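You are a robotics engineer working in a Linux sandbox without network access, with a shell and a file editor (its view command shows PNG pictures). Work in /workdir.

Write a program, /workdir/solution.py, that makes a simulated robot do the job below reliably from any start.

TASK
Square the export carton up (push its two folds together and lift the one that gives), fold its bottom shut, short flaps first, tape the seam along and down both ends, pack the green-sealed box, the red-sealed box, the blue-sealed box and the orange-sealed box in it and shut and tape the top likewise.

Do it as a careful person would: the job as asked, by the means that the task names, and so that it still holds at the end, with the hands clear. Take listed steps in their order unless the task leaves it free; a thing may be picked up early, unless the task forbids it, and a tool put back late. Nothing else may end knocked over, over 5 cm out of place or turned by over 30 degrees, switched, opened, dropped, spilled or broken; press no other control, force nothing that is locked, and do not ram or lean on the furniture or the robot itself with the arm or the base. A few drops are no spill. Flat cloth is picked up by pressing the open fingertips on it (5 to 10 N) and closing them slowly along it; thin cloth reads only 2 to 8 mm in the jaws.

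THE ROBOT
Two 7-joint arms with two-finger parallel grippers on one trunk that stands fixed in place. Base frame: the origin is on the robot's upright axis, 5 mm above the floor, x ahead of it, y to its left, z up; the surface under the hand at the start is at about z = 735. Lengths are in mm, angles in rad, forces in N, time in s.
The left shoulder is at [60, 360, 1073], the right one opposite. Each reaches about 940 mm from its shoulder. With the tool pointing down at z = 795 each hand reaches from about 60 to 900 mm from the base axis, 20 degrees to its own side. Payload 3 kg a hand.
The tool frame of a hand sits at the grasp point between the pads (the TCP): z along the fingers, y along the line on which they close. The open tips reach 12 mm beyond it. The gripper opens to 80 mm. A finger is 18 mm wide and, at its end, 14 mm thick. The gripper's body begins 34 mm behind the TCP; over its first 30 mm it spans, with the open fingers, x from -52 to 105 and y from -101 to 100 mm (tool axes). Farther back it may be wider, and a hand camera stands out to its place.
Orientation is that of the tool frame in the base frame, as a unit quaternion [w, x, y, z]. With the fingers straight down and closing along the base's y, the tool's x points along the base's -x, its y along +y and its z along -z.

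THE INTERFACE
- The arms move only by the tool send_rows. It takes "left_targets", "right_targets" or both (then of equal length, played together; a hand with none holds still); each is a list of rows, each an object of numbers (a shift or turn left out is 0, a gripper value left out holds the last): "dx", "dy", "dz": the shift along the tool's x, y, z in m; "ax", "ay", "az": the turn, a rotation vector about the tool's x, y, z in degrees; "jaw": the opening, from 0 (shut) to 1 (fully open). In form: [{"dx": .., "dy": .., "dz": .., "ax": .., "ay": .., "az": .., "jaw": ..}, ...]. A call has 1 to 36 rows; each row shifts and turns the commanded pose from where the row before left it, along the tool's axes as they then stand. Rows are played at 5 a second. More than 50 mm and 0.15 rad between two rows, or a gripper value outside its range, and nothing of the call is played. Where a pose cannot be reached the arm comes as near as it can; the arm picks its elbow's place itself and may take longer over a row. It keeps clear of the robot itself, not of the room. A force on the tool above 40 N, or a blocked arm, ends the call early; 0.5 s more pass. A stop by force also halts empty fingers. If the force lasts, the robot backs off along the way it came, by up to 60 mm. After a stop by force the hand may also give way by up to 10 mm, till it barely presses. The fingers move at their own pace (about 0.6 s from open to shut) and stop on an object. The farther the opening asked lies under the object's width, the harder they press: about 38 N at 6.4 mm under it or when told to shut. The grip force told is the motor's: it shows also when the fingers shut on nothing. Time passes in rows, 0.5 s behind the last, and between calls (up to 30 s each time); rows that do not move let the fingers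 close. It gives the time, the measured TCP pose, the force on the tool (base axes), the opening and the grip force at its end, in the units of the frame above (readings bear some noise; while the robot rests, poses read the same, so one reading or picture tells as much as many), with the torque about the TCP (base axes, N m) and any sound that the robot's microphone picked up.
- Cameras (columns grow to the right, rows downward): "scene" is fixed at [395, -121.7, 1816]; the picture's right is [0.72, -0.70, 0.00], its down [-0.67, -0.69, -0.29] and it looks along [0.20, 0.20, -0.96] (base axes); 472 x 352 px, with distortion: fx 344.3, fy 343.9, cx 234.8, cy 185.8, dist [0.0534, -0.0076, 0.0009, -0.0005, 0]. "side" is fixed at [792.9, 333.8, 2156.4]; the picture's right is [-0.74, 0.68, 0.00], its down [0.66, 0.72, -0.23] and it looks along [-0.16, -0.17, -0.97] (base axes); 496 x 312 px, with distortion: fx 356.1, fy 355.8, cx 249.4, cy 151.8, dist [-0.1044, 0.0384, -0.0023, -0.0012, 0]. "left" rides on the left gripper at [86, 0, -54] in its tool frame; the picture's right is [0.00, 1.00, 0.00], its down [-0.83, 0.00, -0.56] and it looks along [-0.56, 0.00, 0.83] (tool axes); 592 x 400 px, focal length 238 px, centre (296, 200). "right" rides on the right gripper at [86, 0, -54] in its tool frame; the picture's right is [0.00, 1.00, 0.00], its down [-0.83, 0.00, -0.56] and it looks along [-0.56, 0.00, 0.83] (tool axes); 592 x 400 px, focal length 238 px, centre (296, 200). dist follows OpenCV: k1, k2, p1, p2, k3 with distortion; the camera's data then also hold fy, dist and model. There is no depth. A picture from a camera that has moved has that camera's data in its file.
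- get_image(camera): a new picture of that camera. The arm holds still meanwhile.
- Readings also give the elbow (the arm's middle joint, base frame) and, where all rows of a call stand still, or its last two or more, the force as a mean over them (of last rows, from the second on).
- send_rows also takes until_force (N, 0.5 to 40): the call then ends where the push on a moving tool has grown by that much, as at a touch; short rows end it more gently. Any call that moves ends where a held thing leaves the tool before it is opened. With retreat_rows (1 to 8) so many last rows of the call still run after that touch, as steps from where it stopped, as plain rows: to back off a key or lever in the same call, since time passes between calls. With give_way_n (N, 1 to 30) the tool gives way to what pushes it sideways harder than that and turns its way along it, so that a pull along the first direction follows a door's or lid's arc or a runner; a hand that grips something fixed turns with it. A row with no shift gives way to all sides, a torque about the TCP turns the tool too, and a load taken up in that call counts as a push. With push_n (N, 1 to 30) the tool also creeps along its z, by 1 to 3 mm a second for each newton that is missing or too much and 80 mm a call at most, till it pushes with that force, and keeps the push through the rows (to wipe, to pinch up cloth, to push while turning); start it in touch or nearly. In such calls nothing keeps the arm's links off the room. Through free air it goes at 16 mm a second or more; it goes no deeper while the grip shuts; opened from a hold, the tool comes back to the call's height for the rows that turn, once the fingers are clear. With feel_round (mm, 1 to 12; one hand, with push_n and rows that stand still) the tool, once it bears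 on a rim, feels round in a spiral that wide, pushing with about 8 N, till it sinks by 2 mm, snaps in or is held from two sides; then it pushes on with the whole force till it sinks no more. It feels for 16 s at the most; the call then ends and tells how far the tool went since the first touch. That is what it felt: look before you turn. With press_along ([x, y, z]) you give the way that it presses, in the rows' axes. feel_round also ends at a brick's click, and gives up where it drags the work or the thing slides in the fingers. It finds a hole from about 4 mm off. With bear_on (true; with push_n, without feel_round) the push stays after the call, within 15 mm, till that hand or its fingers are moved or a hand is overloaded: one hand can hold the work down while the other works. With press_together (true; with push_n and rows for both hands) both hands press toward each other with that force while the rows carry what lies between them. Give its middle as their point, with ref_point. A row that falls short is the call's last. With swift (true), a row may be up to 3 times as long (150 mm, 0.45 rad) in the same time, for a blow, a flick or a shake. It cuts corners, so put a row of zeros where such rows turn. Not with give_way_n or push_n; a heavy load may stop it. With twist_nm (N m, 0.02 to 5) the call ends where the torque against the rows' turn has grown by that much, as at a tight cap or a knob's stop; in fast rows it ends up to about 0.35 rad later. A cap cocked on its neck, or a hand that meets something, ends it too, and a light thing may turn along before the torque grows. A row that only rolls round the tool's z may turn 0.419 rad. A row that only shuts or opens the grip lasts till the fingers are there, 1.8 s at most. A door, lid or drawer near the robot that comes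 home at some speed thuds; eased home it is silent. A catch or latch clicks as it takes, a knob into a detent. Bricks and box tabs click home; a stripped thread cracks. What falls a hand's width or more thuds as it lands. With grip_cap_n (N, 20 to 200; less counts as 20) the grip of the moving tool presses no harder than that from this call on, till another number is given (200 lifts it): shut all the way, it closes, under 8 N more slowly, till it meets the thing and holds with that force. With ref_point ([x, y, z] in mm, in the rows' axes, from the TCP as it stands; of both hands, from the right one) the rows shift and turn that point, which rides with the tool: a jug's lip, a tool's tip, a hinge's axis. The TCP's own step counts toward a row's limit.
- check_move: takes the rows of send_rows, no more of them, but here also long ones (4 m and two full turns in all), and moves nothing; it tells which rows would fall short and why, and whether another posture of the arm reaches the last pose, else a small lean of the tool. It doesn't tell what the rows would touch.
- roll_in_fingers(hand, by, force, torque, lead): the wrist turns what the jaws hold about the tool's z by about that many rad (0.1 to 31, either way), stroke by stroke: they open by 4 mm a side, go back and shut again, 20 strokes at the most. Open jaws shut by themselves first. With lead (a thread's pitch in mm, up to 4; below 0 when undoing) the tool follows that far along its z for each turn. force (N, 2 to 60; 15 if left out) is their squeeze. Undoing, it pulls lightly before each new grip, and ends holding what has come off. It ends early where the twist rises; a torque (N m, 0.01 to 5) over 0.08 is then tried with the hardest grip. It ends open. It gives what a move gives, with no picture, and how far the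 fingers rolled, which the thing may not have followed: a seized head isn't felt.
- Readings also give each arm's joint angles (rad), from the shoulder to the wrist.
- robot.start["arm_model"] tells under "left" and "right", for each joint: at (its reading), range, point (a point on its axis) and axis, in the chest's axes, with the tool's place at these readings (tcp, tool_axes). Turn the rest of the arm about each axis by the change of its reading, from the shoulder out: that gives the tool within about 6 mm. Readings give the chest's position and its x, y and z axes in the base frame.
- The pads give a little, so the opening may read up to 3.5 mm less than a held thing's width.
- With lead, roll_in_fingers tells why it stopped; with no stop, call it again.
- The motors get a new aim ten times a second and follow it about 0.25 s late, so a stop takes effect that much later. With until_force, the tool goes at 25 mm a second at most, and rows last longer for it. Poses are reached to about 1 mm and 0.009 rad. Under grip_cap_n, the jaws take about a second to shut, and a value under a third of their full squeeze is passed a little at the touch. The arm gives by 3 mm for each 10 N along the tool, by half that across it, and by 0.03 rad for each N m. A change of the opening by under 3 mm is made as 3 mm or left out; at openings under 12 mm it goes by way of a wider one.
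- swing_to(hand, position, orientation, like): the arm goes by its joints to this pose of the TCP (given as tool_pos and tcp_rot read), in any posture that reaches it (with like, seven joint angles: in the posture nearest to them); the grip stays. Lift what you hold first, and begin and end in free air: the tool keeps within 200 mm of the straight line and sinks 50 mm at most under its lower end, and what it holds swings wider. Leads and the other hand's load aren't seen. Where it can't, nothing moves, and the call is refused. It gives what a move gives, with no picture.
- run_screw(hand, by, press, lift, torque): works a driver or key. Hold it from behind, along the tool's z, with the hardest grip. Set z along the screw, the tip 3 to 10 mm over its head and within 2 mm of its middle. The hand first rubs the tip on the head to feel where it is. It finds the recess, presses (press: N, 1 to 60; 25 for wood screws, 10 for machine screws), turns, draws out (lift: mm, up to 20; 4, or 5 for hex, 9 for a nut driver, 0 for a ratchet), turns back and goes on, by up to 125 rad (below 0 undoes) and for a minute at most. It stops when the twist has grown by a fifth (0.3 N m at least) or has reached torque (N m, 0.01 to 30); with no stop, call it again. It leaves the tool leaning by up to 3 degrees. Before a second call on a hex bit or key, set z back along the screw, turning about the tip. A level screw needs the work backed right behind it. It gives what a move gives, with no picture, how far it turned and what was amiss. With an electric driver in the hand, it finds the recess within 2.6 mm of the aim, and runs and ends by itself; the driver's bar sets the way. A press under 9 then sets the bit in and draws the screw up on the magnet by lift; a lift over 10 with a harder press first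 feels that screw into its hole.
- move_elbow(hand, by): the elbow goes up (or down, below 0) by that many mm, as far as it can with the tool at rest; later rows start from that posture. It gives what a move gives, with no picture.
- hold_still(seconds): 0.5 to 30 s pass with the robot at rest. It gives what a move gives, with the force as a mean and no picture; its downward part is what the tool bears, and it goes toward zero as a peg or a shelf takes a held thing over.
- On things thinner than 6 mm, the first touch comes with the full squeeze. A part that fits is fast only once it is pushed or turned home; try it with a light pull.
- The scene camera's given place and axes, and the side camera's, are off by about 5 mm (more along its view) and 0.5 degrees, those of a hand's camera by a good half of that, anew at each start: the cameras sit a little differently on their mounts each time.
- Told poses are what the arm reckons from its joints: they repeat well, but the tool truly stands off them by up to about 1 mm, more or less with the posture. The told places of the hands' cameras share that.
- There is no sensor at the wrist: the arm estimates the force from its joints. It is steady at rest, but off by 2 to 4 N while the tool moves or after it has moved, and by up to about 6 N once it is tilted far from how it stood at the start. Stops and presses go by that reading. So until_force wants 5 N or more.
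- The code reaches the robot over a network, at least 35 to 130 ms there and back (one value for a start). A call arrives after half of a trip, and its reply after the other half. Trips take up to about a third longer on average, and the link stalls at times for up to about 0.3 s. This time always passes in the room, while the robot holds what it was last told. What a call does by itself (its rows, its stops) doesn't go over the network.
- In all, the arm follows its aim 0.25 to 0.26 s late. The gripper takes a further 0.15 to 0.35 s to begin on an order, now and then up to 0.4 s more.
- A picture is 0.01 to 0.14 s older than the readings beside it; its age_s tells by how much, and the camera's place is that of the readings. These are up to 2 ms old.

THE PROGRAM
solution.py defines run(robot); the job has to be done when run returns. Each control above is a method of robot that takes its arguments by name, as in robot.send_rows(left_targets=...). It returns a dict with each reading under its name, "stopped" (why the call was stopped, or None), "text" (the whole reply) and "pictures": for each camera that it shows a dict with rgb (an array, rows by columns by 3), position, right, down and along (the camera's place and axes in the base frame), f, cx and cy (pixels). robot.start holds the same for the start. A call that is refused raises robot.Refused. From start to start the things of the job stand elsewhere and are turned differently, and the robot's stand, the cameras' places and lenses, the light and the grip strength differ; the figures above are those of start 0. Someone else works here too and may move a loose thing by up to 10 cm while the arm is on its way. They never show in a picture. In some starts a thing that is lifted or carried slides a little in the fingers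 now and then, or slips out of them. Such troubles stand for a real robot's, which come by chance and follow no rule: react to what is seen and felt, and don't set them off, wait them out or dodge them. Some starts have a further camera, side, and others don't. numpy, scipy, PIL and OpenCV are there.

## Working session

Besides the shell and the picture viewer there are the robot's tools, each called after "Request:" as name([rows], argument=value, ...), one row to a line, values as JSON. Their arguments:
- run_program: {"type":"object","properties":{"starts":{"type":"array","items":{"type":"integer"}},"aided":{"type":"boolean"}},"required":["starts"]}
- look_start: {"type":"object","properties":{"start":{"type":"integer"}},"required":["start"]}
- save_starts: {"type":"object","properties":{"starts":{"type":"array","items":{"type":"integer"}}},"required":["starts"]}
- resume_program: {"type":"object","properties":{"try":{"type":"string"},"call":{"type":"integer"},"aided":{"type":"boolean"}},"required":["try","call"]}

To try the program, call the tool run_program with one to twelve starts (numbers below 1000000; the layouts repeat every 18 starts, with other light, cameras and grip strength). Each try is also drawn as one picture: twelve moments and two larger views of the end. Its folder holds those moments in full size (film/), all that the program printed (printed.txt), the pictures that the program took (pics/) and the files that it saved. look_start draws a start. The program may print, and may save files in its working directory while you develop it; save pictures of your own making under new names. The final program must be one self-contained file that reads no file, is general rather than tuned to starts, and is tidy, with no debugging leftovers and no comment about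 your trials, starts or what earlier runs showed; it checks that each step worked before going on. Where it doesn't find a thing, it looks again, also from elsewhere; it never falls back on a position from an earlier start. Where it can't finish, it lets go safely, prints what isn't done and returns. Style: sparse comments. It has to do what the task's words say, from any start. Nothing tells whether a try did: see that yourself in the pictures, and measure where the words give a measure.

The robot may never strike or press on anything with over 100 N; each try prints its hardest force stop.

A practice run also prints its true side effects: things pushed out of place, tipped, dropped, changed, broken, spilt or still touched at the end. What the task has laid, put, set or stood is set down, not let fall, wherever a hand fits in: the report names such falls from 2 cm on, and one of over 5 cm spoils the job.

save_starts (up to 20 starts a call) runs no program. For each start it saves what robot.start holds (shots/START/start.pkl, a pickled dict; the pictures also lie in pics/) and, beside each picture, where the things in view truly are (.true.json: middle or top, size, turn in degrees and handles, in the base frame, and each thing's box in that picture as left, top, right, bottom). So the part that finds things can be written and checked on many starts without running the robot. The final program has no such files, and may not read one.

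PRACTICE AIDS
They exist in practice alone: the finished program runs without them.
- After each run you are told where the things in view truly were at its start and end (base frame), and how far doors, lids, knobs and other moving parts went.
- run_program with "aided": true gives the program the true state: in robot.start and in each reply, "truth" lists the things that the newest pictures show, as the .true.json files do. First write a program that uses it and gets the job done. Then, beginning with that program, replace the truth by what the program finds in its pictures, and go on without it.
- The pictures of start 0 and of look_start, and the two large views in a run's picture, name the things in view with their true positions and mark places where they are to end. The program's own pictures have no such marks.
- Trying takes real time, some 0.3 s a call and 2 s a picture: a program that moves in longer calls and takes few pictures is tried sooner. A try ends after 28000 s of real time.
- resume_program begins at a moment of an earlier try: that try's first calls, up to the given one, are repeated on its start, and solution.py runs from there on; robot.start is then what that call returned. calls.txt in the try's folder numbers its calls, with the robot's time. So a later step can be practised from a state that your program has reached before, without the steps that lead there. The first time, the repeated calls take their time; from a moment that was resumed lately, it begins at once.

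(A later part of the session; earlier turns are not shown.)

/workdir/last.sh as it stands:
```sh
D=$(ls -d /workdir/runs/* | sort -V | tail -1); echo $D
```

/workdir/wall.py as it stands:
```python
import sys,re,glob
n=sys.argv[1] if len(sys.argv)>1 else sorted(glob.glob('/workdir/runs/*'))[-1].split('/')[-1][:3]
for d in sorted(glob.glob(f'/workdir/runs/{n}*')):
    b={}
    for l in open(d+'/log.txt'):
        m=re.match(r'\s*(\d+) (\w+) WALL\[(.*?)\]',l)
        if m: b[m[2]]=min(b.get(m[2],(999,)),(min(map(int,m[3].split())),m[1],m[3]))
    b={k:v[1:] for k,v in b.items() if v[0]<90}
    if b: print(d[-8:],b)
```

```bash
cd /workdir; cat src/c_see.py src/d_find.py
```

```text
# ---------------------------------------------------------------- seeing

COLOUR_BLEED = 0.8


class Eye:
    """What has been learnt about one hand camera: its colour cast and how it sits on its mount."""

    def __init__(self):
        self.gain = None
        self.mount = np.zeros(6)


class Shot:
    """A hand camera's picture, white-balanced on the blue table."""

    def __init__(self, picture, eye, hand):
        self.eye = eye
        self.place = vec(*picture["position"])
        self.axes = np.c_[picture["right"], picture["down"], picture["along"]]
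        self.focal, self.middle = picture["f"], vec(picture["cx"], picture["cy"]) - 0.5
        rgb = cv2.GaussianBlur(np.asarray(picture["rgb"], np.float32), (0, 0), 0.7) + 8
        if eye.gain is None:
            ratio = rgb[..., 0] / rgb[..., 2]
            table = np.median(rgb[ratio < np.percentile(ratio, 40)], axis=0)
            eye.gain = np.float32(vec(0.85, 1.0, 1.14) * table[1] / table)
        self.rgb = rgb * eye.gain
        red, green, blue = np.log(self.rgb).transpose(2, 0, 1)
        self.warm, self.green, self.light = red - blue, green - (red + blue) / 2, green
        self.masks = {"brown": np.clip((self.warm + 0.3) / 0.7, 0, 1), "red": np.clip(self.green / -0.33, 0, 1)}
        self.open = np.zeros(rgb.shape[:2], np.float32)
        self.open[2:-14, 2:-2] = 1
        position, turn, jaw = hand
        finger = np.r_[grid((-12, 11), (-3, 17), (-8, 13)), grid((-14, 14), (2, 31), (-36,))] + Y * jaw / 2
        for side in (1, -1):
            self.leave_out(position + finger * vec(1, side, 1) @ turn.T)

    def pixels(self, points, mount=None):
        mount = self.eye.mount if mount is None else mount
        seen = (points - self.place) @ self.axes - mount[:3]
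        seen = seen @ Rotation.from_rotvec(np.radians(mount[3:])).as_matrix()
        return seen[..., :2] / np.maximum(seen[..., 2:], 1) * self.focal + self.middle

    def at(self, image, points):
        return sample(image, self.pixels(points))

    def leave_out(self, faces):
        cv2.fillConvexPoly(self.open, cv2.convexHull(np.int32(self.pixels(faces.reshape(-1, 3)))), 0)


def sample(image, pixels):
    return ndimage.map_coordinates(image, [pixels[..., 1], pixels[..., 0]], order=1)


def block(low, high):
    corners = grid(*zip(low, high))
    return corners[[[0, 1, 3, 2], [4, 5, 7, 6], [0, 1, 5, 4], [2, 3, 7, 6], [0, 2, 6, 4], [1, 3, 7, 5]]]


def carton_faces(corner, flaps):
    """Both faces of all panels; x along the long walls, y to the top. Flaps: bottom, then top; long first."""
    slant = WIDTH * vec(cos(corner), 0, sin(corner))
    folds = np.array([0 * X, LENGTH * X, LENGTH * X + slant, slant]) - (LENGTH * X + slant) / 2
    faces = []
    for i in range(4):
        a, b = folds[i], folds[(i + 1) % 4]
        along = unit(b - a)
        out = vec(along[2], 0, -along[0])
        a, b = a + out * BOARD / 2, b + out * BOARD / 2
        hinge = HEIGHT / 2 - BOARD * (i % 2)
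        panels = [(a - Y * hinge, b - Y * hinge, 2 * hinge * Y, out)]
        for end, fold in ((-Y, flaps[i]), (Y, flaps[4 + i])):
            panels.append((a + end * hinge + along * BOARD, b + end * hinge - along * BOARD,
                           FLAP * (end * cos(fold) - out * sin(fold)), out * cos(fold) + end * sin(fold)))
        for p, q, span, normal in panels:
            faces += [np.array([p, q, q + span, p + span]) + normal * BOARD * half for half in (0.5, -0.5)]
    return np.array(faces)


def rim_points(faces):
    steps = np.linspace(0.08, 0.92, 7)[:, None]
    edges = np.roll(faces, -1, axis=1) - faces
    return faces[:, :, None] + edges[:, :, None] * steps


def outline(shot, faces):
    """Which rim points of the faces lie on their silhouette, and the outward normals there."""
    points = rim_points(faces)
    rays = faces - shot.place - shot.axes @ shot.eye.mount[:3]
    planes = np.cross(rays, np.roll(rays, -1, axis=1))
    planes *= -np.sign(np.einsum("fek,fk->fe", planes, rays.mean(axis=1)))[..., None]
    planes /= np.linalg.norm(planes, axis=-1, keepdims=True) + 1e-9
    sight = points - (faces - rays)[0, 0]
    keep = sight @ shot.axes[:, 2] > 20
    for aside in (0.001, 0.016):
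        beside = sight / np.linalg.norm(sight, axis=-1, keepdims=True) + planes[:, :, None] * aside
        keep[keep] = ~(np.einsum("nk,fek->nfe", beside[keep], planes) < 0).all(axis=-1).any(axis=-1)
    normals = (planes @ shot.axes)[..., :2]
    normals /= np.linalg.norm(normals, axis=-1, keepdims=True) + 1e-9
    return keep, np.broadcast_to(normals[:, :, None], points.shape[:3] + (2,))[keep]


def search(shots, colour, model, guess, reach, turns, step=12):
    """The shift and turn of the guess (x, y, heading, ...) whose silhouette best frames the colour."""
    steps = np.arange(-(reach // step), reach // step + 1) * step
    shifts = grid(steps, steps, (0,))
    masks = [cv2.GaussianBlur(np.float32(shot.masks[colour] > 0.7) * shot.open, (0, 0), 3) for shot in shots]
    found = []
    for turn in turns:
        state = vec(*guess)
        state[2] += turn
        faces, score = model(state), 0
        for shot, mask in zip(shots, masks):
            keep, normals = outline(shot, faces)
            pixels = shot.pixels(rim_points(faces)[keep][::2] + shifts[:, None])
            inside, outside = (sample(mask, pixels + normals[::2] * by) for by in (-4, 6))
            score = score + (inside - outside).mean(axis=1)
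        state[:2] += shifts[score.argmax(), :2]
        found.append((score.max(), state))
    return max(found, key=lambda entry: entry[0])[1]


def find_edges(shot, colour, faces, reach):
    keep, normals = outline(shot, faces)
    pixels = shot.pixels(rim_points(faces)[keep])
    offsets = np.arange(-reach - 3, reach + 3.1, 0.25)
    profile = sample(shot.masks[colour], pixels[:, None] + normals[:, None] * offsets[:, None])
    drop = (profile[:, 8:-16] - profile[:, 16:-8]) * (profile[:, :-24] > 0.7) * (profile[:, 24:] < 0.62)
    edges = pixels + normals * (offsets[12 + drop.argmax(axis=1), None] - COLOUR_BLEED)
    visible = sample(shot.open, pixels) > 0.99
    good = visible & (drop.max(axis=1) > 0.15) & (sample(shot.open, edges + 2 * normals) > 0.99)
    keep[keep] = good
    return keep, normals[good], edges[good], visible.sum()


def fit(shots, colour, model, guess, spread, eyes=()):
    """Lay the model's silhouette on the colour's edges. Gives its state and the share of it that matches.

    The mounts of the given eyes are fitted along with it and returned behind the state.
    """
    count = len(guess)
    prior = np.r_[guess, np.zeros(6 * len(eyes))]
    spread = np.r_[spread, [2, 2, 3, 0.25, 0.25, 0.25] * len(eyes)]
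    state, free = prior.copy(), np.flatnonzero(spread)

    def misses(values, edges):
        points = rim_points(model(values[:count]))
        mounts = dict(zip(eyes, values[count:].reshape(-1, 6)))
        return np.concatenate([((shot.pixels(points[keep], mounts.get(shot.eye)) - found) * normals).sum(axis=1)
                               for shot, (keep, normals, found, _) in zip(shots, edges)])

    for reach in (14, 10, 7, 5, 5, 5):
        edges = [find_edges(shot, colour, model(state[:count]), reach) for shot in shots]
        miss = misses(state, edges)
        if len(miss) < 12:
            return state, 0.0
        slopes = np.array([misses(state + np.eye(len(state))[i] * 0.02, edges) - miss for i in free]).T / 0.02
        change = np.zeros(len(free))
        for scale in np.geomspace(reach / 2, reach / 7, 4):
            weighted = slopes.T * 0.5 / (1 + ((miss + slopes @ change) / scale) ** 2)
            change = -np.linalg.solve(weighted @ slopes + np.diag(spread[free] ** -2.0),
                                      weighted @ miss + (state - prior)[free] / spread[free] ** 2)
        state[free] += change
    return state, (abs(misses(state, edges)) < 1.5).sum() / sum(entry[3] for entry in edges)


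def gun_ring(radius, z):
    return np.array([GUN_HUB * FLAT + vec(radius * cos(a), radius * sin(a), z) for a in range(0, 360, 30)])


def gun_faces():
    """The red parts of the tape gun: the hub of the roll and the handle."""
    ring = gun_ring(35.7, GUN_HUB[2])
    hub = [ring[[i, i + 1, 10 - i, 11 - i]] for i in range(5)]
    return np.concatenate([hub] + [block((x, -26.5, 14), (x + 31, -8.7, 44)) for x in np.arange(-149.5, -30, 31)])


def slot_depth(shots, state):
    """How dark the slots are that a flat carton in this state would show."""
    lines = grid(np.arange(-12, 13) + (WIDTH - LENGTH) / 2, np.r_[-140:-84:5, 85:141:5], (11,))
    lines = (lines @ rot(Z, state[2]).T + state[[0, 1, 3]]).reshape(25, 2, -1, 3)
    across = np.array([shot.at(shot.light, lines).mean(axis=2) for shot in shots])
    brown = np.array([shot.at(shot.masks["brown"] * shot.open, lines).mean(axis=(0, 2)) for shot in shots])
    return ((np.minimum(across[:, :-10], across[:, 10:]) - across[:, 5:-5]).max(axis=1) * (brown > 0.8)).sum()


def seal_mask(shot, seal):
    tint = {"green": shot.green / 0.4, "red": shot.green / -0.3, "blue": (shot.warm + 0.3) / -0.3,
            "orange": (shot.warm - 2 * abs(shot.green)) / 0.7}[seal]
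    return np.clip(tint, 0, 1) * shot.open


def white_mask(shot):
    """Channels are cut off at one level, or an over-exposed white would take on a tint."""
    chroma = np.ptp(np.log(np.minimum(shot.rgb, 255 * shot.eye.gain.min())), axis=2)
    return np.clip(1.5 - 5 * chroma, 0, 1) * shot.open


def find_box(shot, seal, near, reach):
    """Middle of the box's top, its heading and how well it matches (0 to 1)."""
    spots = grid(np.arange(-77.5, 78, 5), np.arange(-17.5, 18, 5), (0,))
    top, middle = abs(spots[:, 1]) < 12, abs(spots[:, 0]) < 25
    spots[:, 1] *= 1.25
    tint, white = seal_mask(shot, seal), white_mask(shot)

    def best(places, turn):
        end = rot(Z, turn) @ X * 55
        promise = shot.at(tint, places) * shot.at(white, places + end) * shot.at(white, places - end)
        places = places[np.argsort(-promise)[:150]]
        pixels = shot.pixels(places[:, None] + spots @ rot(Z, turn).T)
        ends, sides = pixels[:, top & ~middle], pixels[:, ~top & ~middle]
        contrast = sample(shot.light, ends).mean(axis=1) - sample(shot.light, sides).mean(axis=1)
        score = (sample(tint, pixels[:, top & middle]).mean(axis=1) * sample(white, ends).mean(axis=1)
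                 * np.tanh(np.maximum(contrast + 0.1, 0) * 2))
        return score.max(), tuple(places[score.argmax()]), turn

    coarse, fine = np.arange(-reach, reach + 1, 6), np.arange(-5, 6, 2)
    around = near + grid(coarse, coarse, (0,))
    _, place, turn = max(best(around, turn) for turn in range(0, 180, 10))
    score, place, turn = max(best(place + grid(fine, fine, (0,)), turn + step) for step in fine)
    return vec(*place), turn, score


def fit_box(shot, top, turn):
    ends = np.array([block((23 * side, -12.5, 0), (82.5 * side, 12.5, 0))[4] for side in (1, -1)])

    def model(state):
        return Site(*state, top[2]).world(ends)

    guess, palest = vec(*top[:2], turn), shot.rgb.min(axis=2)
    shot.masks["white"] = np.clip(2 * palest / shot.at(palest, model(guess).mean(axis=1)).mean() - 1, 0, 1)
    state = fit([shot], "white", model, guess, (4, 4, 3))[0]
    return vec(*state[:2], top[2]), state[2]


def tape_tint(shot, site, points):
    """How much warmer in colour a strip through these points is than the board on both sides of it."""
    across = grid((0,), (-16, -12, -8, 8, 12, 16), (0,))
    on, beside = (shot.at(shot.warm, site.world(points[:, None] + across * spread)) for spread in (1, 4))
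    return (on - beside).mean(axis=1)


def carton_model(lie, table):
    """State: x, y, heading, corner angle, height error and the eight flaps' folds."""
    def model(state):
        corner = state[3]
        axes, height = {"flat": (np.eye(3), BOARD + WIDTH / 2 * sin(corner)),
                        "lying": (rot(Y, corner - 180), BOARD + LENGTH / 2 * sin(corner)),
                        "over": (rot(X, -90), RIM_OVER - HEIGHT / 2),
                        "upright": (rot(X, 90), RIM_UPRIGHT - HEIGHT / 2)}[lie]
        return Site(*state[:3], table + height + state[4]).world(carton_faces(corner, state[5:]) @ axes.T)

    return model


def fallen(points, lie):
    """Where points of the gun are when it has rolled and pitched into this lie."""
    roll, pitch, height = lie
    return (points - 29 * Z) @ (rot(Y, -pitch) @ rot(X, roll)).T + height * Z


def gun_overlap(shot, site, lie):
    """Pixels that are red (1) or orange (2) in both, and in either, the picture and a gun that lies there."""
    from_plate = (site.local(shot.place) - fallen(0 * Z, lie)) @ (fallen(Z, lie) - fallen(0 * Z, lie)) < 0
    tape = np.array([(x, y, z) for x, y in ((82, 41), (131, -57), (152, -52)) for z in (4, 54)])
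    plate = np.array([(-37, 22, 0), (68, 22, 0), (146, -50, 0), (139, -58, 0), (-37, -34, 0)])
    parts = [(gun_faces()[5:].reshape(-1, 3), 1), (tape, 2), (np.r_[gun_ring(55, 4), gun_ring(55, 54)], 2),
             (gun_ring(36, 4 if from_plate else 54), 1)] + [(plate, 0)] * int(from_plate)
    drawn = np.zeros(shot.open.shape, np.uint8)
    for points, colour in parts:
        cv2.fillConvexPoly(drawn, cv2.convexHull(np.int32(shot.pixels(site.world(fallen(points, lie))) + 0.5)), colour)
    near = cv2.dilate(drawn, np.ones((21, 21))) * shot.open > 0
    seen = np.where(shot.masks["red"][near] > 0.5, 1, 2 * (shot.masks["brown"][near] > 0.7))
    return np.array([[join(drawn[near] == colour, seen == colour).sum() for colour in (1, 2)]
                     for join in (np.logical_and, np.logical_or)])


def gun_likeness(shots, site, lie):
    shared, either = sum(gun_overlap(shot, site, lie) for shot in shots)
    return np.sqrt(np.prod(shared / (either + 100)))


def find_fallen_gun(shots, near, table):
    """Find the handle, then the lie and place that best explain what is round it; and how well (0 to 1)."""
    def handle(lie):
        return lambda state: Site(*state, table).world(fallen(gun_faces()[5:], lie))

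    rough, found = search(shots, "red", handle(FACE_UP), near, 400, range(0, 180, 10), 10), []
    for lie, turn in itertools.product([FACE_UP, PLATE_UP] + ON_EDGE, rough[2] - vec(0, 180)):
        middle = Site(*rough).world(GUN_HANDLE) - rot(Z, turn) @ fallen(GUN_HANDLE, lie)
        state = fit(shots, "red", handle(lie), vec(*middle[:2], wrap(turn)), (15, 15, 8))[0]
        for place in state + np.arange(-60, 61, 4)[:, None] * (rot(Z, state[2]) @ X):
            found.append((lie, place, gun_likeness(shots, Site(*place, table), lie)))
    return max(found, key=lambda entry: entry[2])


def slid_gun(points, droop, slide):
    """Where points of the gun are once it has drooped about the grip and slid along its handle."""
    return GUN_GRIP + (points - GUN_GRIP + slide * X) @ rot(Y, droop).T


def find_gun_slide(shot, place):
    """Droop, slide and match (0 to 1) of the held gun's hub; place maps the unslid gun to the room."""
    rings = GUN_HUB + np.array([[radius * vec(cos(a), sin(a), 0) for a in range(140, 280, 8)]
                                for radius in (31, 34, 35.5, 38.5, 40, 43)])
    slides = grid(np.arange(-6, 50, 0.7), np.arange(-20, 21))
    red = shot.at(np.float32(shot.green < -0.08), place(np.array([slid_gun(rings, *slide) for slide in slides])))
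    score = (red[:, :3] - red[:, 3:]).mean(axis=(1, 2))
    return *slides[score > score.max() - 0.02].mean(axis=0), score.max()
```

```bash
cd /workdir; cat src/e_poses.py src/f_room.py; cat src/z_dev.py build.py
```

```text
# ---------------------------------------------------------------- hand poses, each in its thing's frame

def leaning(out, lean):
    """Fingers down, with the wrist leant and the camera turned towards out."""
    return frame(-Z * cos(lean) - out * sin(lean), out)


def viewing(target, out, lean, distance):
    turn = leaning(out, lean)
    return target - turn @ (CAMERA + distance * CAMERA_VIEW), turn, 80


def slope(angle):
    return vec(cos(angle), 0, sin(angle))


def pusher(fold, lean):
    """Both open fingers against the fold that stays on the table."""
    turn = leaning(X, -lean)
    return fold + (16 * sin(lean) + lean ** 2 / 600) * Z - turn @ vec(9, 0, TIP), turn, 80


def lifter(point, lean, jaw):
    """Jaws astride the fold that rises, the outer fingertip at the point."""
    turn = frame(-slope(90 - lean), Y)
    return point - turn @ vec(0, jaw / 2, TIP), turn, jaw


def astride(fold, corner, rise, lean, jaw):
    """One fingertip on each of the two walls that meet in the fold; the long one rises by rise."""
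    short, long = -slope(corner + rise), -slope(rise)
    short_face, long_face = BOARD * slope(corner + rise - 90), BOARD * slope(rise + 90)
    depth = np.linalg.lstsq(np.c_[short, -long], jaw * slope(-lean) - short_face + long_face, rcond=None)[0][0]
    return lifter(fold + depth * short + short_face, lean, jaw)


def tipping(edge, angle):
    """Pinching the upper flap of a sleeve that lies along y and is tipped up about its far lower edge."""
    turn = rot(-X, angle)
    return edge + turn @ vec(0, -276, LENGTH + 1.5 * BOARD), turn @ frame(Y, X)


def station(out, rim):
    return out * 150 + (rim + 160) * Z, leaning(out, 12), 80


def over_end(rim, side):
    out = rot(Z, 75) @ Y * side
    return out * 138 + (rim + 70) * Z, leaning(out, 0), 80


def on_flap(hinge, out, fold, radius, lean, inside=False, back=0):
    turn = leaning(out, lean)
    face, up = out * cos(fold) + Z * sin(fold), Z * cos(fold) - out * sin(fold)
    if not inside and fold < -lean:
        return hinge + FLAP * up + BOARD * face + turn @ vec(9 + back, 0, FLAP - radius - TIP), turn, 60
    face, back = (-face, back) if inside else (face, back + BOARD)
    return hinge + radius * up + back * face + turn @ vec(9 * np.sign(face @ turn[:, 0]), 0, -TIP), turn, 60


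def in_long_flap(rim, side, fold, back=0):
    return on_flap(vec(0, side * WIDTH / 2, rim), side * Y, fold, 62, np.interp(fold, (-40, 0), (20, 14)), True, back)


def on_long_flap(rim, side, fold, back=0):
    radius = np.interp(fold, (-50, 0, 30, 90), (62, 52, 54, 42))
    lean = np.interp(fold, (-15, 0, 40, 90), (0, 5, 18, 25))
    return on_flap(vec(-20 * side, side * WIDTH / 2, rim), side * Y, fold, radius, lean, back=back)


def on_short_flap(rim, side, fold, back=0):
    radius, lean = np.interp(fold, (50, 135, 165), (60, 40, 32)), np.interp(fold, (20, 100, 150), (6, 22, 12))
    return on_flap(vec(-side * LENGTH / 2, 0, rim - BOARD), -side * X, fold, radius, lean, back=back)


def on_walls(rim, side, inside, gap):
    """Fingertips inside the middle of a long wall, or outside and astride a corner."""
    if inside:
        return on_flap(vec(0, side * WIDTH / 2, rim), side * Y, 0, -13, 12, True, gap - 4)[:2] + (20,)
    corner = side * vec(LENGTH, WIDTH, 0) / 2 + rim * Z
    return on_flap(corner, side * unit(FLAT), 0, -16, 25, False, gap - 18)[:2] + (40,)


def holding_down(point, bearing, lean):
    turn = leaning(rot(Z, bearing) @ X, lean)
    return point - turn @ vec(9, 0, TIP), turn, 80


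def squeezing(side, middle, roll, gap):
    """The left hand lies level and rolls the carton; the right one is its pivot."""
    wall = WIDTH / 2 + BOARD + gap
    if side < 0:
        turn = leaning(-Y, 45)
        return middle - wall * Y - turn @ vec(-9, 0, TIP), turn, 0
    camera, dip = rot(Y, roll) @ -Z, -6 * cos(roll)
    turn = frame(-Y * cos(dip) - camera * sin(dip), camera)
    return middle + (wall + abs(9 * sin(dip))) * Y - turn @ (TIP * Z), turn, 60


def on_gun(droop=0, slide=0):
    return GUN_GRIP - slide * X, leaning(X, -16 - droop)


def on_fallen_gun(lie):
    """A plate that lies uppermost covers the usual place of the grip."""
    return fallen(on_gun(slide=20 * (lie == PLATE_UP))[0], lie), on_gun()[1]


def gun_on_its_roll():
    """Holding a gun that was picked up plate up, turned to stand on its roll with the handle clear of the table."""
    gun = rot(Y, 24) @ rot(X, -90)
    return 55 * Z + gun @ (on_gun(slide=20)[0] - GUN_ROLL), gun @ rot(X, 180) @ on_gun()[1]


def rolling(roller, steep, hold=on_gun()):
    """Holding the gun upright over the seam, its roller at the given point and its handle rising by steep.

    A low handle is also swung a little towards the arm, which would not reach it otherwise.
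    """
    gun = rot(Z, np.interp(steep, (40, 56), (12, 0))) @ frame(Y, -slope(steep))
    return roller + gun @ (hold[0] - GUN_ROLLER) + 2.5 * Z, gun @ hold[1]


# ---------------------------------------------------------------- choosing places to work

HAND_BALLS = np.r_[grid((0,), (-45, 45), (-5,), (15,)), grid((0,), (-75, -38, 0, 38, 75), (-60, -78), (27,)),
                   [[-38, 0, -55, 20], [88, 0, -60, 21], [0, 0, -135, 48], [0, 0, -215, 70]]]
GUN_PARTS = ((-154, -30, 0), (-20, -5, 46)), ((-25, -46, 0), (92, 65, 58)), ((80, -63, 0), (154, 10, 58))
STAND_PART = (-97, -120, 0), (97, 120, BOX_TOP)
PICKING_ROOM = (-45, -190, 0), (45, 190, 230)


def hand_balls(poses):
    return np.concatenate([np.c_[pose[0] + HAND_BALLS[:, :3] @ pose[1].T, HAND_BALLS[:, 3]] for pose in poses])


def slab_balls(half_length, half_width, height):
    return grid(np.linspace(-half_length, half_length, 13), np.linspace(-half_width, half_width, 11), (height,), (0,))


FLAT_BALLS = slab_balls(HALF_FLAT, HEIGHT / 2 + FLAP, 8)


class Room:
    """The table's front edge, the wall at its left and what stands on it."""

    def __init__(self, shots, table, carton, gun, stand):
        self.table = table
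        self.blocks = [(gun, *part) for part in GUN_PARTS] + [(stand, *STAND_PART)]
        self.corner = vec(150, -600)
        cells = grid(np.arange(150, 1150, 10), np.arange(-600, 1000, 10), (table,)).reshape(100, 160, 3)
        known = [carton] + [site.world(block(vec(*low) - 15, vec(*high) + 15)) for site, low, high in self.blocks]
        bare, other = np.zeros((2, 100, 160), bool)
        for shot in shots:
            for faces in known:
                shot.leave_out(faces)
            seen, warm = shot.at(shot.open, cells) > 0.99, shot.at(cv2.blur(shot.warm, (5, 5)), cells)
            bare |= seen & (warm < -0.19)
            other |= seen & (warm > -0.1)
        bare = ndimage.binary_opening(bare, iterations=2)
        pieces = ndimage.label(bare | ~other)[0]
        top = cells[bare & (pieces == np.bincount(pieces[bare]).argmax())]
        sides = min((rot(Z, turn)[:, :2] * vec(-1, 1) for turn in range(-15, 16)),
                    key=lambda normals: ((top - vec(650, 100, 0)) @ normals).max(axis=0).sum())
        self.front, self.wall = ((normal, (top @ normal).max()) for normal in sides.T)
        other &= ~bare & (self.within(self.front, cells) > 40) & (self.within(self.wall, cells) > 40)
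        self.others = ndimage.distance_transform_edt(~ndimage.binary_opening(other, iterations=2)) * 10

    @staticmethod
    def within(border, points):
        return border[1] - points @ border[0]

    def clearance(self, balls, places, *more_blocks):
        """The least gap round balls (x, y, z, radius) that are set down at each place (x, y, heading)."""
        turns = Rotation.from_rotvec(np.radians(places[:, 2:]) * Z).as_matrix()
        points = balls[:, :3] @ turns.transpose(0, 2, 1) + (places * FLAT + self.table * Z)[:, None]
        cell = np.clip(np.int32(np.round((points[..., :2] - self.corner) / 10)), 0, np.array(self.others.shape) - 1)
        gaps = [self.within(self.wall, points) + 10, self.others[cell[..., 0], cell[..., 1]] + 0.25 * balls[:, 2]]
        for site, low, high in (*self.blocks, *more_blocks):
            outside = np.maximum(low - site.local(points), site.local(points) - high)
            gaps.append(np.linalg.norm(np.maximum(outside, 0), axis=-1)
                        + np.minimum(outside[..., :2].max(axis=-1), 0) * (outside[..., 2] <= 0))
        return (np.min(gaps, axis=0) - balls[:, 3]).min(axis=1)


def best_place(room, models, places, balls, poses, worth):
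    """The place that leaves most room round the hands and at the joints' limits."""
    balls = np.r_[balls, hand_balls(poses["left"] + poses["right"])]
    worth = worth - 30 * np.exp(-room.clearance(balls, places) / 8)
    best, best_worth = places[0], -np.inf
    for i in 0, *np.argsort(-worth)[:300]:
        if worth[i] <= best_worth:
            break
        site = Site(*places[i], room.table)
        spare = min(models[hand].posture(site.pose(pose))[1] for hand in SIDES for pose in poses[hand])
        if worth[i] - 30 * np.exp(-spare / 5) > best_worth:
            best, best_worth = places[i], worth[i] - 30 * np.exp(-spare / 5)
    return best


def opening_place(room, models, here):
    places = np.r_[[here], grid(np.arange(440, 660, 20), np.arange(0, 300, 20), (here[2], -138, -125, -110))]
    places = places[(room.within(room.front, places * FLAT) > 140) & (abs(places[:, 2] + 114) < 31)]
    poses = {"left": [pusher(-HALF_FLAT * X, 5), pusher(-135 * X, 43), pusher(-150 * X + 100 * Z, 20)],
             "right": [lifter(vec(HALF_FLAT + 10, 0, 8), 12, 60), lifter(vec(HALF_FLAT, 0, 14), 25, 56),
                       lifter(vec(80, 0, 280), 34, 28), lifter(vec(110, 0, 380), 0, 0)]}
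    change = abs(places - here)
    effort = np.linalg.norm(change, axis=1) / 150 + 3 * change.any(axis=1) + 2 * (change[:, 2] > 0)
    return best_place(room, models, places, FLAT_BALLS, poses, -effort)


def sliding_way(room, here, goal):
    """Places along two straight legs that take the flat carton to the goal clear of other things."""
    vias = grid(range(-140, 101, 20), range(-120, 121, 20), (-0.5, 0, 0.5)) * vec(1, 1, goal[2] - here[2]) + (here + goal) / 2
    vias = vias[room.within(room.front, vias * FLAT) > 80]
    ways = np.concatenate([np.linspace(here, vias, 8), np.linspace(vias, goal, 8)[1:]])
    gaps = room.clearance(FLAT_BALLS, ways.reshape(-1, 3)).reshape(len(ways), -1)
    cost = np.exp(-gaps / 8).sum(axis=0) + np.linalg.norm(np.diff(ways, axis=0), axis=2).sum(axis=0) / 500
    return ways[:, cost.argmin()]


def dragging_hands(room, models, way):
    """A fingertip of each hand on the flat carton, to slide and turn it."""
    choices = []
    for spots in itertools.permutations(grid((-125, -70, 70, 125), (-110, -55, 55, 110), (TIP,)), 2):
        across = spots[0] - spots[1]
        apart = min((rot(Z, place[2]) @ across)[1] for place in way)
        if apart < 120:
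            continue
        lean = max(4, (260 - np.linalg.norm(across)) / 8)
        poses = {hand: (spot, leaning(side * unit(across), lean), 0) for (hand, side), spot in zip(SIDES.items(), spots)}
        gap = room.clearance(hand_balls(poses.values()), way).min()
        spare = min(models[hand].posture(Site(*place, room.table).pose(raised(poses[hand], up)))[1]
                    for hand, place, up in itertools.product(SIDES, way[::7], (0, 130)))
        worth = min(apart, 230) + 6 * min(gap, 20) + 10 * min(spare, 8) - Site(*way[0]).world(spots[1])[0] / 10
        choices.append((worth, poses))
    return max(choices, key=lambda choice: choice[0])[1]


def squaring_place(room, models, work):
    places = grid(np.arange(410, 560, 15), np.arange(0, 260, 15), (work[2] - 155,))
    places = places[room.within(room.front, places * FLAT) > 50]
    poses = {"left": [tipping(vec(-75, 149 - back, 0), 0) for back in (0, 50)],
             "right": [lifter(vec(15, 0, 350), 0, 30), lifter(vec(15, 0, 145), 0, 30), lifter(vec(-155, 0, 215), -10, 30)]}
    balls = np.r_[slab_balls(170, 155, 60), slab_balls(160, 155, 10)]
    return best_place(room, models, places, balls, poses, -np.linalg.norm((places - work + 60 * X)[:, :2], axis=1) / 100)


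def work_place(room, models):
    places = grid(np.arange(450, 561, 15), np.arange(40, 261, 20), np.arange(-32, -11, 4))
    places = places[room.within(room.front, places * FLAT) > 135]
    poses = both(lambda side: [squeezing(side, 128 * Z, 0, 20), squeezing(side, 101 * Z, 180, 20),
                               raised(on_short_flap(RIM_OVER, side, 0, 15), 45),
                               on_short_flap(RIM_UPRIGHT, side, 0, 15), in_long_flap(RIM_UPRIGHT, side, -90)])
    poses["left"] += [rolling(vec(x, 0, rim - 54), steep, on_gun(10)) for rim in (RIM_OVER, RIM_UPRIGHT)
                      for x, steep in ((-128, 95), (130, 40))]
    poses["left"] += [Site(turn=-155).pose(tipping(-106 * Y, 36)), rolling(vec(125, 120, RIM_UPRIGHT), 63, on_gun(10))]
    poses["right"].append(holding_down(vec(0, -62, RIM_OVER), -90, 45))
    to_picking = room.clearance(slab_balls(112, 80, 200), places, (room.blocks[-1][0], *PICKING_ROOM))
    return best_place(room, models, places, slab_balls(110, 80, 10), poses, -30 * np.exp(-to_picking / 8))


def gun_shift(room, models, gun, lie, least):
    """How to slide a fallen gun so that it can be gripped or toppled."""
    shifts = grid(range(-180, 181, 30), range(-180, 181, 30), (0,))
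    ways = np.linalg.norm(shifts, axis=1)
    allowed = (ways >= least) & ((ways == 0) | (room.within(room.front, gun * FLAT + shifts) > 120))
    balls = np.r_[slab_balls(150, 60, 30) + (0, 85 * sin(lie[0]), 0, 0), hand_balls([on_fallen_gun(lie)])]
    poses = {"left": [(vec(-100, 0, 130), leaning(rot(Z, 180 - gun[2]) @ X, 0))], "right": []}
    return best_place(room, models, gun + shifts[allowed], balls, poses, -(ways / 40 + 4 * (ways > 0))[allowed]) - gun


def rolling_over_place(room, models):
    places = grid(np.arange(400, 800, 50), np.arange(200, 700, 50), np.arange(-180, 180, 30))
    places = places[room.within(room.front, places * FLAT) > 200]
    hold = gun_on_its_roll()
    balls = np.r_[slab_balls(190, 110, 30) - (65, 80, 0, 0), hand_balls([withdrawn(hold, 130)])]
    return best_place(room, models, places, balls, {"left": [hold, withdrawn(hold, 70), raised(hold, 220)], "right": []}, 0)


def poking(room, model, points):
    """The shut fingertips at the first point, leant and turned as room and reach allow at all the points."""
    choices = []
    for bearing, lean in itertools.product(range(0, 360, 30), range(-40, 41, 20)):
        turn = leaning(rot(Z, bearing) @ X, lean)
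        way = [(point - turn @ (TIP * Z), turn, 0) for point in points]
        spare = min(model.posture(raised(pose, room.table))[1] for pose in (way[0], way[-1]))
        choices.append((min(room.clearance(hand_balls(way), np.zeros((1, 3)))[0], 2 * spare, 30) - abs(lean) / 5, way[0]))
    return max(choices, key=lambda choice: choice[0])[1]


# ---- DEV ONLY
import builtins, pickle, base64, zlib, sys, traceback
np.set_printoptions(precision=1,suppress=True,linewidth=250)
def print(*a):
    with open('log.txt','a') as f: builtins.print(*a,file=f)
I=lambda v:'['+' '.join(str(int(round(x))) for x in v)+']'
class Spy:
    def __init__(s,r): s.r=r; s.start=r.start; s.Refused=r.Refused; s.n=CALL0; s.truth={}; s.pics=0
    def __getattr__(s,name):
        def f(**k):
            s.n+=1
            if s.n>1500: raise SystemError('too many calls')
            try: r=getattr(s.r,name)(**k)
            except s.Refused as e: print(f'  {s.n} {name} REFUSED',[x.name for x in traceback.extract_stack() if hasattr(Job,x.name)][-2:],str(e)[:200]); raise
            if name=='get_image': s.pics+=1; s.truth.update({t['name'].replace('export carton ',''):t for t in r.get('truth',[])})
            else:
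                s.truth={}
                fr=[x for x in traceback.extract_stack() if hasattr(Job,x.name) and x.name not in('move','close_in','roll')]
                hs=[h for h in SIDES if h+'_targets' in k or k.get('hand')==h] or SIDES
                ex=[l.split('; the commanded')[0].replace('the force on the tool changed by as much as was asked','touch')[:200] for l in r['text'].split('\n') if l and not l.startswith(('hardest','time_s','left_','right_','chest','stops so','left joints allow','right joints allow'))]
                o=''
                with open('q.txt','a') as fq: builtins.print(s.n,name,fr[-1].name if fr else '',r['time_s'],*[I(np.degrees(r[h+'_joint angles']))+I(r[h+'_elbow'])+I(r[h+'_tool_pos']) for h in SIDES],file=fq)
                if getattr(JOB,'room',None):
                    P=JOB.hands.models['left'].forward(np.array(r['left_joint angles']))[2]; gap=JOB.room.within(JOB.room.wall,P[[2,3,4]])
                    if gap.min()<105: o+=f' WALL{I(gap)}'
                if name!='send_rows': o+=' '+name[:5]
                for h in hs:
                    q=np.degrees(r[h+'_joint angles']); lim=np.degrees(np.array(s.start['arm_model'][h]['range']).T) if 'arm_model' in s.start else LIM
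                    odd=abs(sin(q[2])*sin(q[1]))>.4 or min((q-lim[0]).min(),(lim[1]-q).min())<3
                    o+=f" {h[0]} F{I(r[h+'_force'])} w{r[h+'_gripper_width']:.1f}"+(f" Q{I(q)}" if odd else '')
                    if h=='left' and any('lay_tape' in x.name for x in fr) and JOB.carton is not None: o+=f" T{r[h+'_torque']@JOB.site.axes[:,1]:.2f}"
                if fr and any('tape' in x.name for x in fr) and r.get('truth') and 'left' in JOB.hands.loaded:
                    try:
                        t={t['name'].replace('export carton ',''):t for t in r['truth']}; S=JOB.site; c,R,_=true_carton(t); u=R[:,0]*np.sign(R[:,0]@S.axes[:,0])
                        o+=f" c{I(S.local(c)-(JOB.rim-75.5)*Z)} yaw{heading(u@S.axes):.0f} "+' '.join(f"{v['now']:.0f}" for n,v in sorted(t.items()) if 'flap' in n and abs(v['now']-90)>1 and ('bottom' in n)==(JOB.lie=='over'))
                        g=t.get('red tape gun')
                        if g: P=np.array(r['left_tool_pos']); G=Rotation.from_quat(np.roll(r['left_tcp_rot'],-1)).as_matrix()@on_gun()[1].T; o+=f" in{I((vec(*g['centre'])-P)@G+GUN_GRIP-29*Z)}"
                        if g and g['tilt']>80:
                            a=S.local(vec(*g['centre'])); d=S.local(vec(*g['handles'][0]))-a; st=np.degrees(np.arctan2(d[2],d[0]))+10.3
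                            o+=f" gun{I(a+frame(Y,-slope(st))@(GUN_ROLLER*FLAT)-(JOB.rim+BOARD)*Z)} st{st:.0f}"
                    except Exception as e: o+=' ?'
                th=[t for t in r.get('truth',[]) if t['name'].endswith('left wall')]
                if fr and fr[-1].name=='open_carton' and r.get('truth'):
                    try:
                        c,R,a=true_carton({t['name'].replace('export carton ',''):t for t in r['truth']}); S=JOB.site; d=R@(LENGTH*X+WIDTH*slope(a))/2
                        o+=f" near{I(S.local(c-d))} far{I(S.local(c+d))} L{I(S.local(vec(*r['left_tool_pos']))[::2])} R{I(S.local(vec(*r['right_tool_pos']))[::2])}"
                    except Exception: pass
                print(f"  {s.n} {fr[-1].name if fr else ''}"+o,f"th{th[0]['now']:.0f}" if th and fr and fr[-1].name in('square_up','open_carton','follow') else '',*ex)
            return r
        return f
LIM=np.array([[-164,-99,-164,6,-164,-33,-209],[164,99,164,174,164,179,119]])
def true_carton(t):
    th=None
    for n in('left wall','right wall','back wall'):
        if n in t: th=t[n]['now'] if n!='back wall' else 180-t[n]['now']
    d=vec(WIDTH*cos(th),0,WIDTH*sin(th)); C=vec(LENGTH,0,0); M={'left wall':d,'back wall':C+d,'right wall':C}; n=vec(sin(th),0,-cos(th))*1.75
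    for e,s in(('top',1),('bottom',-1)):
        M.update({f'front {e} flap':C/2+s*75.5*Y-1.75*Z,f'back {e} flap':C/2+d+s*75.5*Y+1.75*Z,f'left {e} flap':d/2+s*72*Y-n,f'right {e} flap':C+d/2+s*72*Y+n})
    a=np.array([M[n] for n in M if n in t]); q=np.array([t[n]['pivot'] for n in M if n in t]); R=Rotation.align_vectors(q-q.mean(0),a-a.mean(0))[0].as_matrix()
    return q.mean(0)-R@a.mean(0)+R@(C+d)/2,R,th
def spy_on():
    global fit
    _fit=fit; _init=Shot.__init__
    def init(s,p,e,h): _init(s,p,e,h); s.hand=h
    Shot.__init__=init
    for fn in('find_fallen_gun','gun_shift','rolling_over_place'):
        def logged(*a,_f=globals()[fn],_n=fn):
            r=_f(*a); print('#',_n,r); return r
        globals()[fn]=logged
    def tape_tint(shot,site,p,_f=globals()['tape_tint']):
        print('# tint',I(100*_f(shot,site,p if len(p)>2 else p[0]+grid((0,),(0,),range(5,-66,-10))))); return _f(shot,site,p)
    globals()['tape_tint']=tape_tint
    def fit(*a,**k):
        r=_fit(*a,**k); fit.last=(a,r); return r
    def wrap_(name,tell):
        old=getattr(Job,name)
        def new(self,*a,**k):
            try: return old(self,*a,**k)
            finally:
                try: print('*',name,f'p{self.hands.robot.pics} m{fit.last[1][1]:.2f}',*tell(self,self.hands.robot.truth,*a))
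                except Exception as e: print('*',name,'?',repr(e))
        setattr(Job,name,new)
    def carton(self,t,*a):
        (shots,_,model,*_),(s,m)=fit.last; yield s[:5]; yield I(s[5:13])
        pickle.dump(([(x.place,x.eye.gain,x.eye.mount,x.hand) for x in shots],fit.last[0][3],fit.last[0][4],s,self.lie,self.table,t),open(f'see{self.hands.robot.pics}.pkl','wb'))
        if m<.4:
            ims=[]
            for x in shots[:2]:
                im=np.uint8(np.clip(x.rgb-8,0,255)).copy()
                for p in x.pixels(rim_points(model(s[:13]))[outline(x,model(s[:13]))[0]]): cv2.circle(im,tuple(np.int32(np.clip(p+.5,-1e4,1e4)).tolist()),1,(255,0,0),-1)
                ims.append(im)
            cv2.imwrite(f'fit{self.hands.robot.pics}.png',np.hstack(ims)[...,::-1])
        if t:
            c,R,th=true_carton(t); yaw=heading(R[:,1])-90 if self.lie=='lying' else heading(R[:,0])
            yield 'err'; yield np.r_[(vec(*s[:2],0)-c*FLAT)@rot(Z,s[2])[:,:2],wrap(s[2]-yaw,180)]; yield f'th{th:.0f} z{c[2]-self.table:.1f}'
            yield ' '.join(f"{''.join(w[0] for w in n.split()[:2])}{v['now']:.0f}" for n,v in sorted(t.items()) if 'flap' in n and abs(v['now'])>2.5 and abs(v['now']-90)>1)
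    def gun(self,t,*a):
        yield self.gun; g=t.get('red tape gun')
        if g: yield 'err'; yield (self.gun-vec(*g['centre'][:2],g['yaw']))@rot(Z,g['yaw']); yield f"z{g['centre'][2]-self.table:.1f} tilt{g['tilt']}"
    def box(self,t,shots,seal,*a):
        p,a=self.boxes[seal]; yield seal; yield I(np.r_[p,a]); g=t.get(seal+'-sealed box')
        if g: yield 'err'; yield (p-g['centre']-63*Z)@rot(Z,a)
    wrap_('see_carton',carton); wrap_('calibrate',carton); wrap_('see_gun',gun); wrap_('see_fallen_gun',gun); wrap_('see_box',box)
def run(robot):
    global JOB
    spy_on(); robot=Spy(robot)
    if STATE:
        JOB=job=Job.__new__(Job); first,d=pickle.loads(zlib.decompress(base64.b64decode(STATE))); job.__dict__=unpack(d); job.hands.robot=robot; job.hands.reply=robot.start if 'left_force' in robot.start else job.hands.reply
    else: JOB=job=Job(robot); first=0
    for k,v in dict(gun_home=job.gun,gun_taken=False,tape_laid=False).items(): job.__dict__.setdefault(k,v)
    job.failures=Trouble,robot.Refused; job.bearings=itertools.cycle((120,40,170,80,0))
    if 'custom' in globals():
        job.hands.aim={h:job.hands.pose(h) for h in SIDES}
        try: return custom(job)
        except Exception: print(traceback.format_exc()); return
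    for i,(name,step) in enumerate(job.steps()):
        if i<first: continue
        pickle.dump((robot.n,i,pack(job.__dict__)),open(f'state{i}.pkl','wb'))
        if i>LAST: break
        print('==',i,name,'call',robot.n,'t',job.hands.reply['time_s'],job.work if i==4 else '')
        try:
            if RETRY:
                if not job.attempt(name,step): print('FAILED',name); return
            else: step()
        except Exception as e:
            print('FAILED',name,repr(e) if isinstance(e,Trouble) else traceback.format_exc())
            for c in('left','right','scene'): robot.get_image(camera=c)
            return
    print('DONE t',job.hands.reply['time_s'])
def pack(o):
    if isinstance(o,dict): return {k:pack(v) if k not in('robot','pictures','survey','failures','bearings') else [] for k,v in o.items()}
    if isinstance(o,(list,tuple)): return type(o)(pack(v) for v in o)
    if type(o).__name__ in('Hands','Eye','Site','Room','ArmModel'): return {'__cls':type(o).__name__,**pack(o.__dict__)}
    return o
def unpack(o):
    if isinstance(o,dict):
        d={k:unpack(v) for k,v in o.items() if k!='__cls'}
        if '__cls' not in o: return d
        c=globals()[o['__cls']]; x=c.__new__(c); x.__dict__=d; return x
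    if isinstance(o,(list,tuple)): return type(o)(unpack(v) for v in o)
    return o
# build.py [final] | [last=N] [from=RUNDIR:STEP] [retry]
import sys,glob,pickle,base64,zlib
a=dict((x.split('=')+[1])[:2] for x in sys.argv[1:])
s=''.join(open(f).read() for f in sorted(glob.glob('/workdir/src/[a-y]_*.py')))
if 'final' not in a:
    st,n='',0
    if 'from' in a:
        d,i=a['from'].split(':'); n,i,o=pickle.load(open(f'/workdir/runs/{d}/state{i}.pkl','rb')); st=base64.b64encode(zlib.compress(pickle.dumps((i,o)))).decode(); print('resume',d,'call',n)
    s+=f"\nSTATE={st!r}\nCALL0={n}\nLAST={a.get('last',99)}\nRETRY={'retry' in a}\n"+open('/workdir/src/z_dev.py').read()
if 'custom' in a: s+='\n'+open(a['custom']).read()
open('/workdir/solution.py','w').write(s.rstrip()+'\n'); compile(s,'solution.py','exec')
```

```bash
cd /workdir; cat dev/c3.py; cat lg.sh sm.sh gl.sh; ls; ls -d */114_* 2>/dev/null
```

```text
def custom(job):
    h=job.hands; near,far=-HALF_FLAT*X,HALF_FLAT*X
    job.carton[:3]=503.2,200.8,-137.4
    def state():
        t={t['name'].replace('export carton ',''):t for t in h.reply['truth']}; c,R,a=true_carton(t); d=R@(LENGTH*X+WIDTH*slope(a))/2
        return a,job.site.local(c-d),job.site.local(c+d),c,R
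    for lp,zp,lr,zr in VARIANTS:
        job.move(left=pusher(near+vec(-8,0,25),lp),right=lifter(far+vec(10,0,40),lr,60),step=15)
        a,n,f,c,R=state(); job.carton[:2]=c[:2]
        job.move(left=pusher(near+vec(-4,0,zp+1),lp),right=lifter(far+vec(4,0,zr-1),lr,60),step=6)
        def go(p,lift): job.move(left=pusher(near+vec(p,0,zp),lp),right=lifter(far+vec(-p,0,zr+lift),lr,60),step=2); return state()
        a,n,f,*_=go(7,0); o=f'th{a:.1f} n{n[2]:.1f} f{f[2]:.1f} F{-job.squeeze()@X:.0f} |'
        for p in np.arange(7,18,1.5):
            a,n,f,*_=go(p,14); F=-job.squeeze()@X; o+=f' {F:.0f}:{a:.1f}'
            if a>3.5 or F>34: break
        print('VAR',lp,zp,lr,zr,o,f'n{n[2]:.1f} f{f[2]-14:.1f}')
        go(5,14); go(5,0); go(-4,0)
VARIANTS=[(5,-1,25,z) for z in(4,6,8,12,14)]+[(5,-1,19,z) for z in(7,9,11,13)]+[(0,z,25,9) for z in(0,2,4)]+[(2,z,25,9) for z in(-1,1,3)]+[(5,z,25,9) for z in(-3,1)]+[(5,-1,12,14)]
# lg.sh [NNN|-] [grep pattern]
cd /workdir; n=$(basename $(bash last.sh) | cut -d_ -f1); [ -n "$1" ] && [ "$1" != - ] && n=$1
for d in $(ls -d runs/${n}* | sort -V); do echo "#### $d"; grep -E "${2:-.}" $d/log.txt | head -${4:-150} | cut -c1-${3:-220}; done
# summary of logs: sm.sh [NNN]
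bash /workdir/lg.sh ${1:--} 'Trying|whole|REFUSED|leant|FAILED|DONE|Error|thud|crack|limit|blocked|out of reach|== 4' 230
python3 /workdir/wall.py $1
bash /workdir/lg.sh ${1:--} '^#|^==|see_fallen|Trying|REFUSED|FAILED|DONE|Error|limit|blocked|reach|WALL|heard|Q\[' 170 300 | sed 's/np.float64(\(0\...\)[0-9]*)/\1/; s/array//; s/find_fallen_gun//; s/see_fallen_gun p[0-9]* m[0-9.]* \[[^]]*\]//'
build.py
crop.py
dev
final_v1.py
gl.sh
last.sh
lg.sh
logs.sh
mk.sh
mont.py
pics
runs
shots
sm.sh
solution.py
src
src_bak1
start0
v
wall.py
runs/114_start103
runs/114_start108
runs/114_start111
runs/114_start114
runs/114_start115
```

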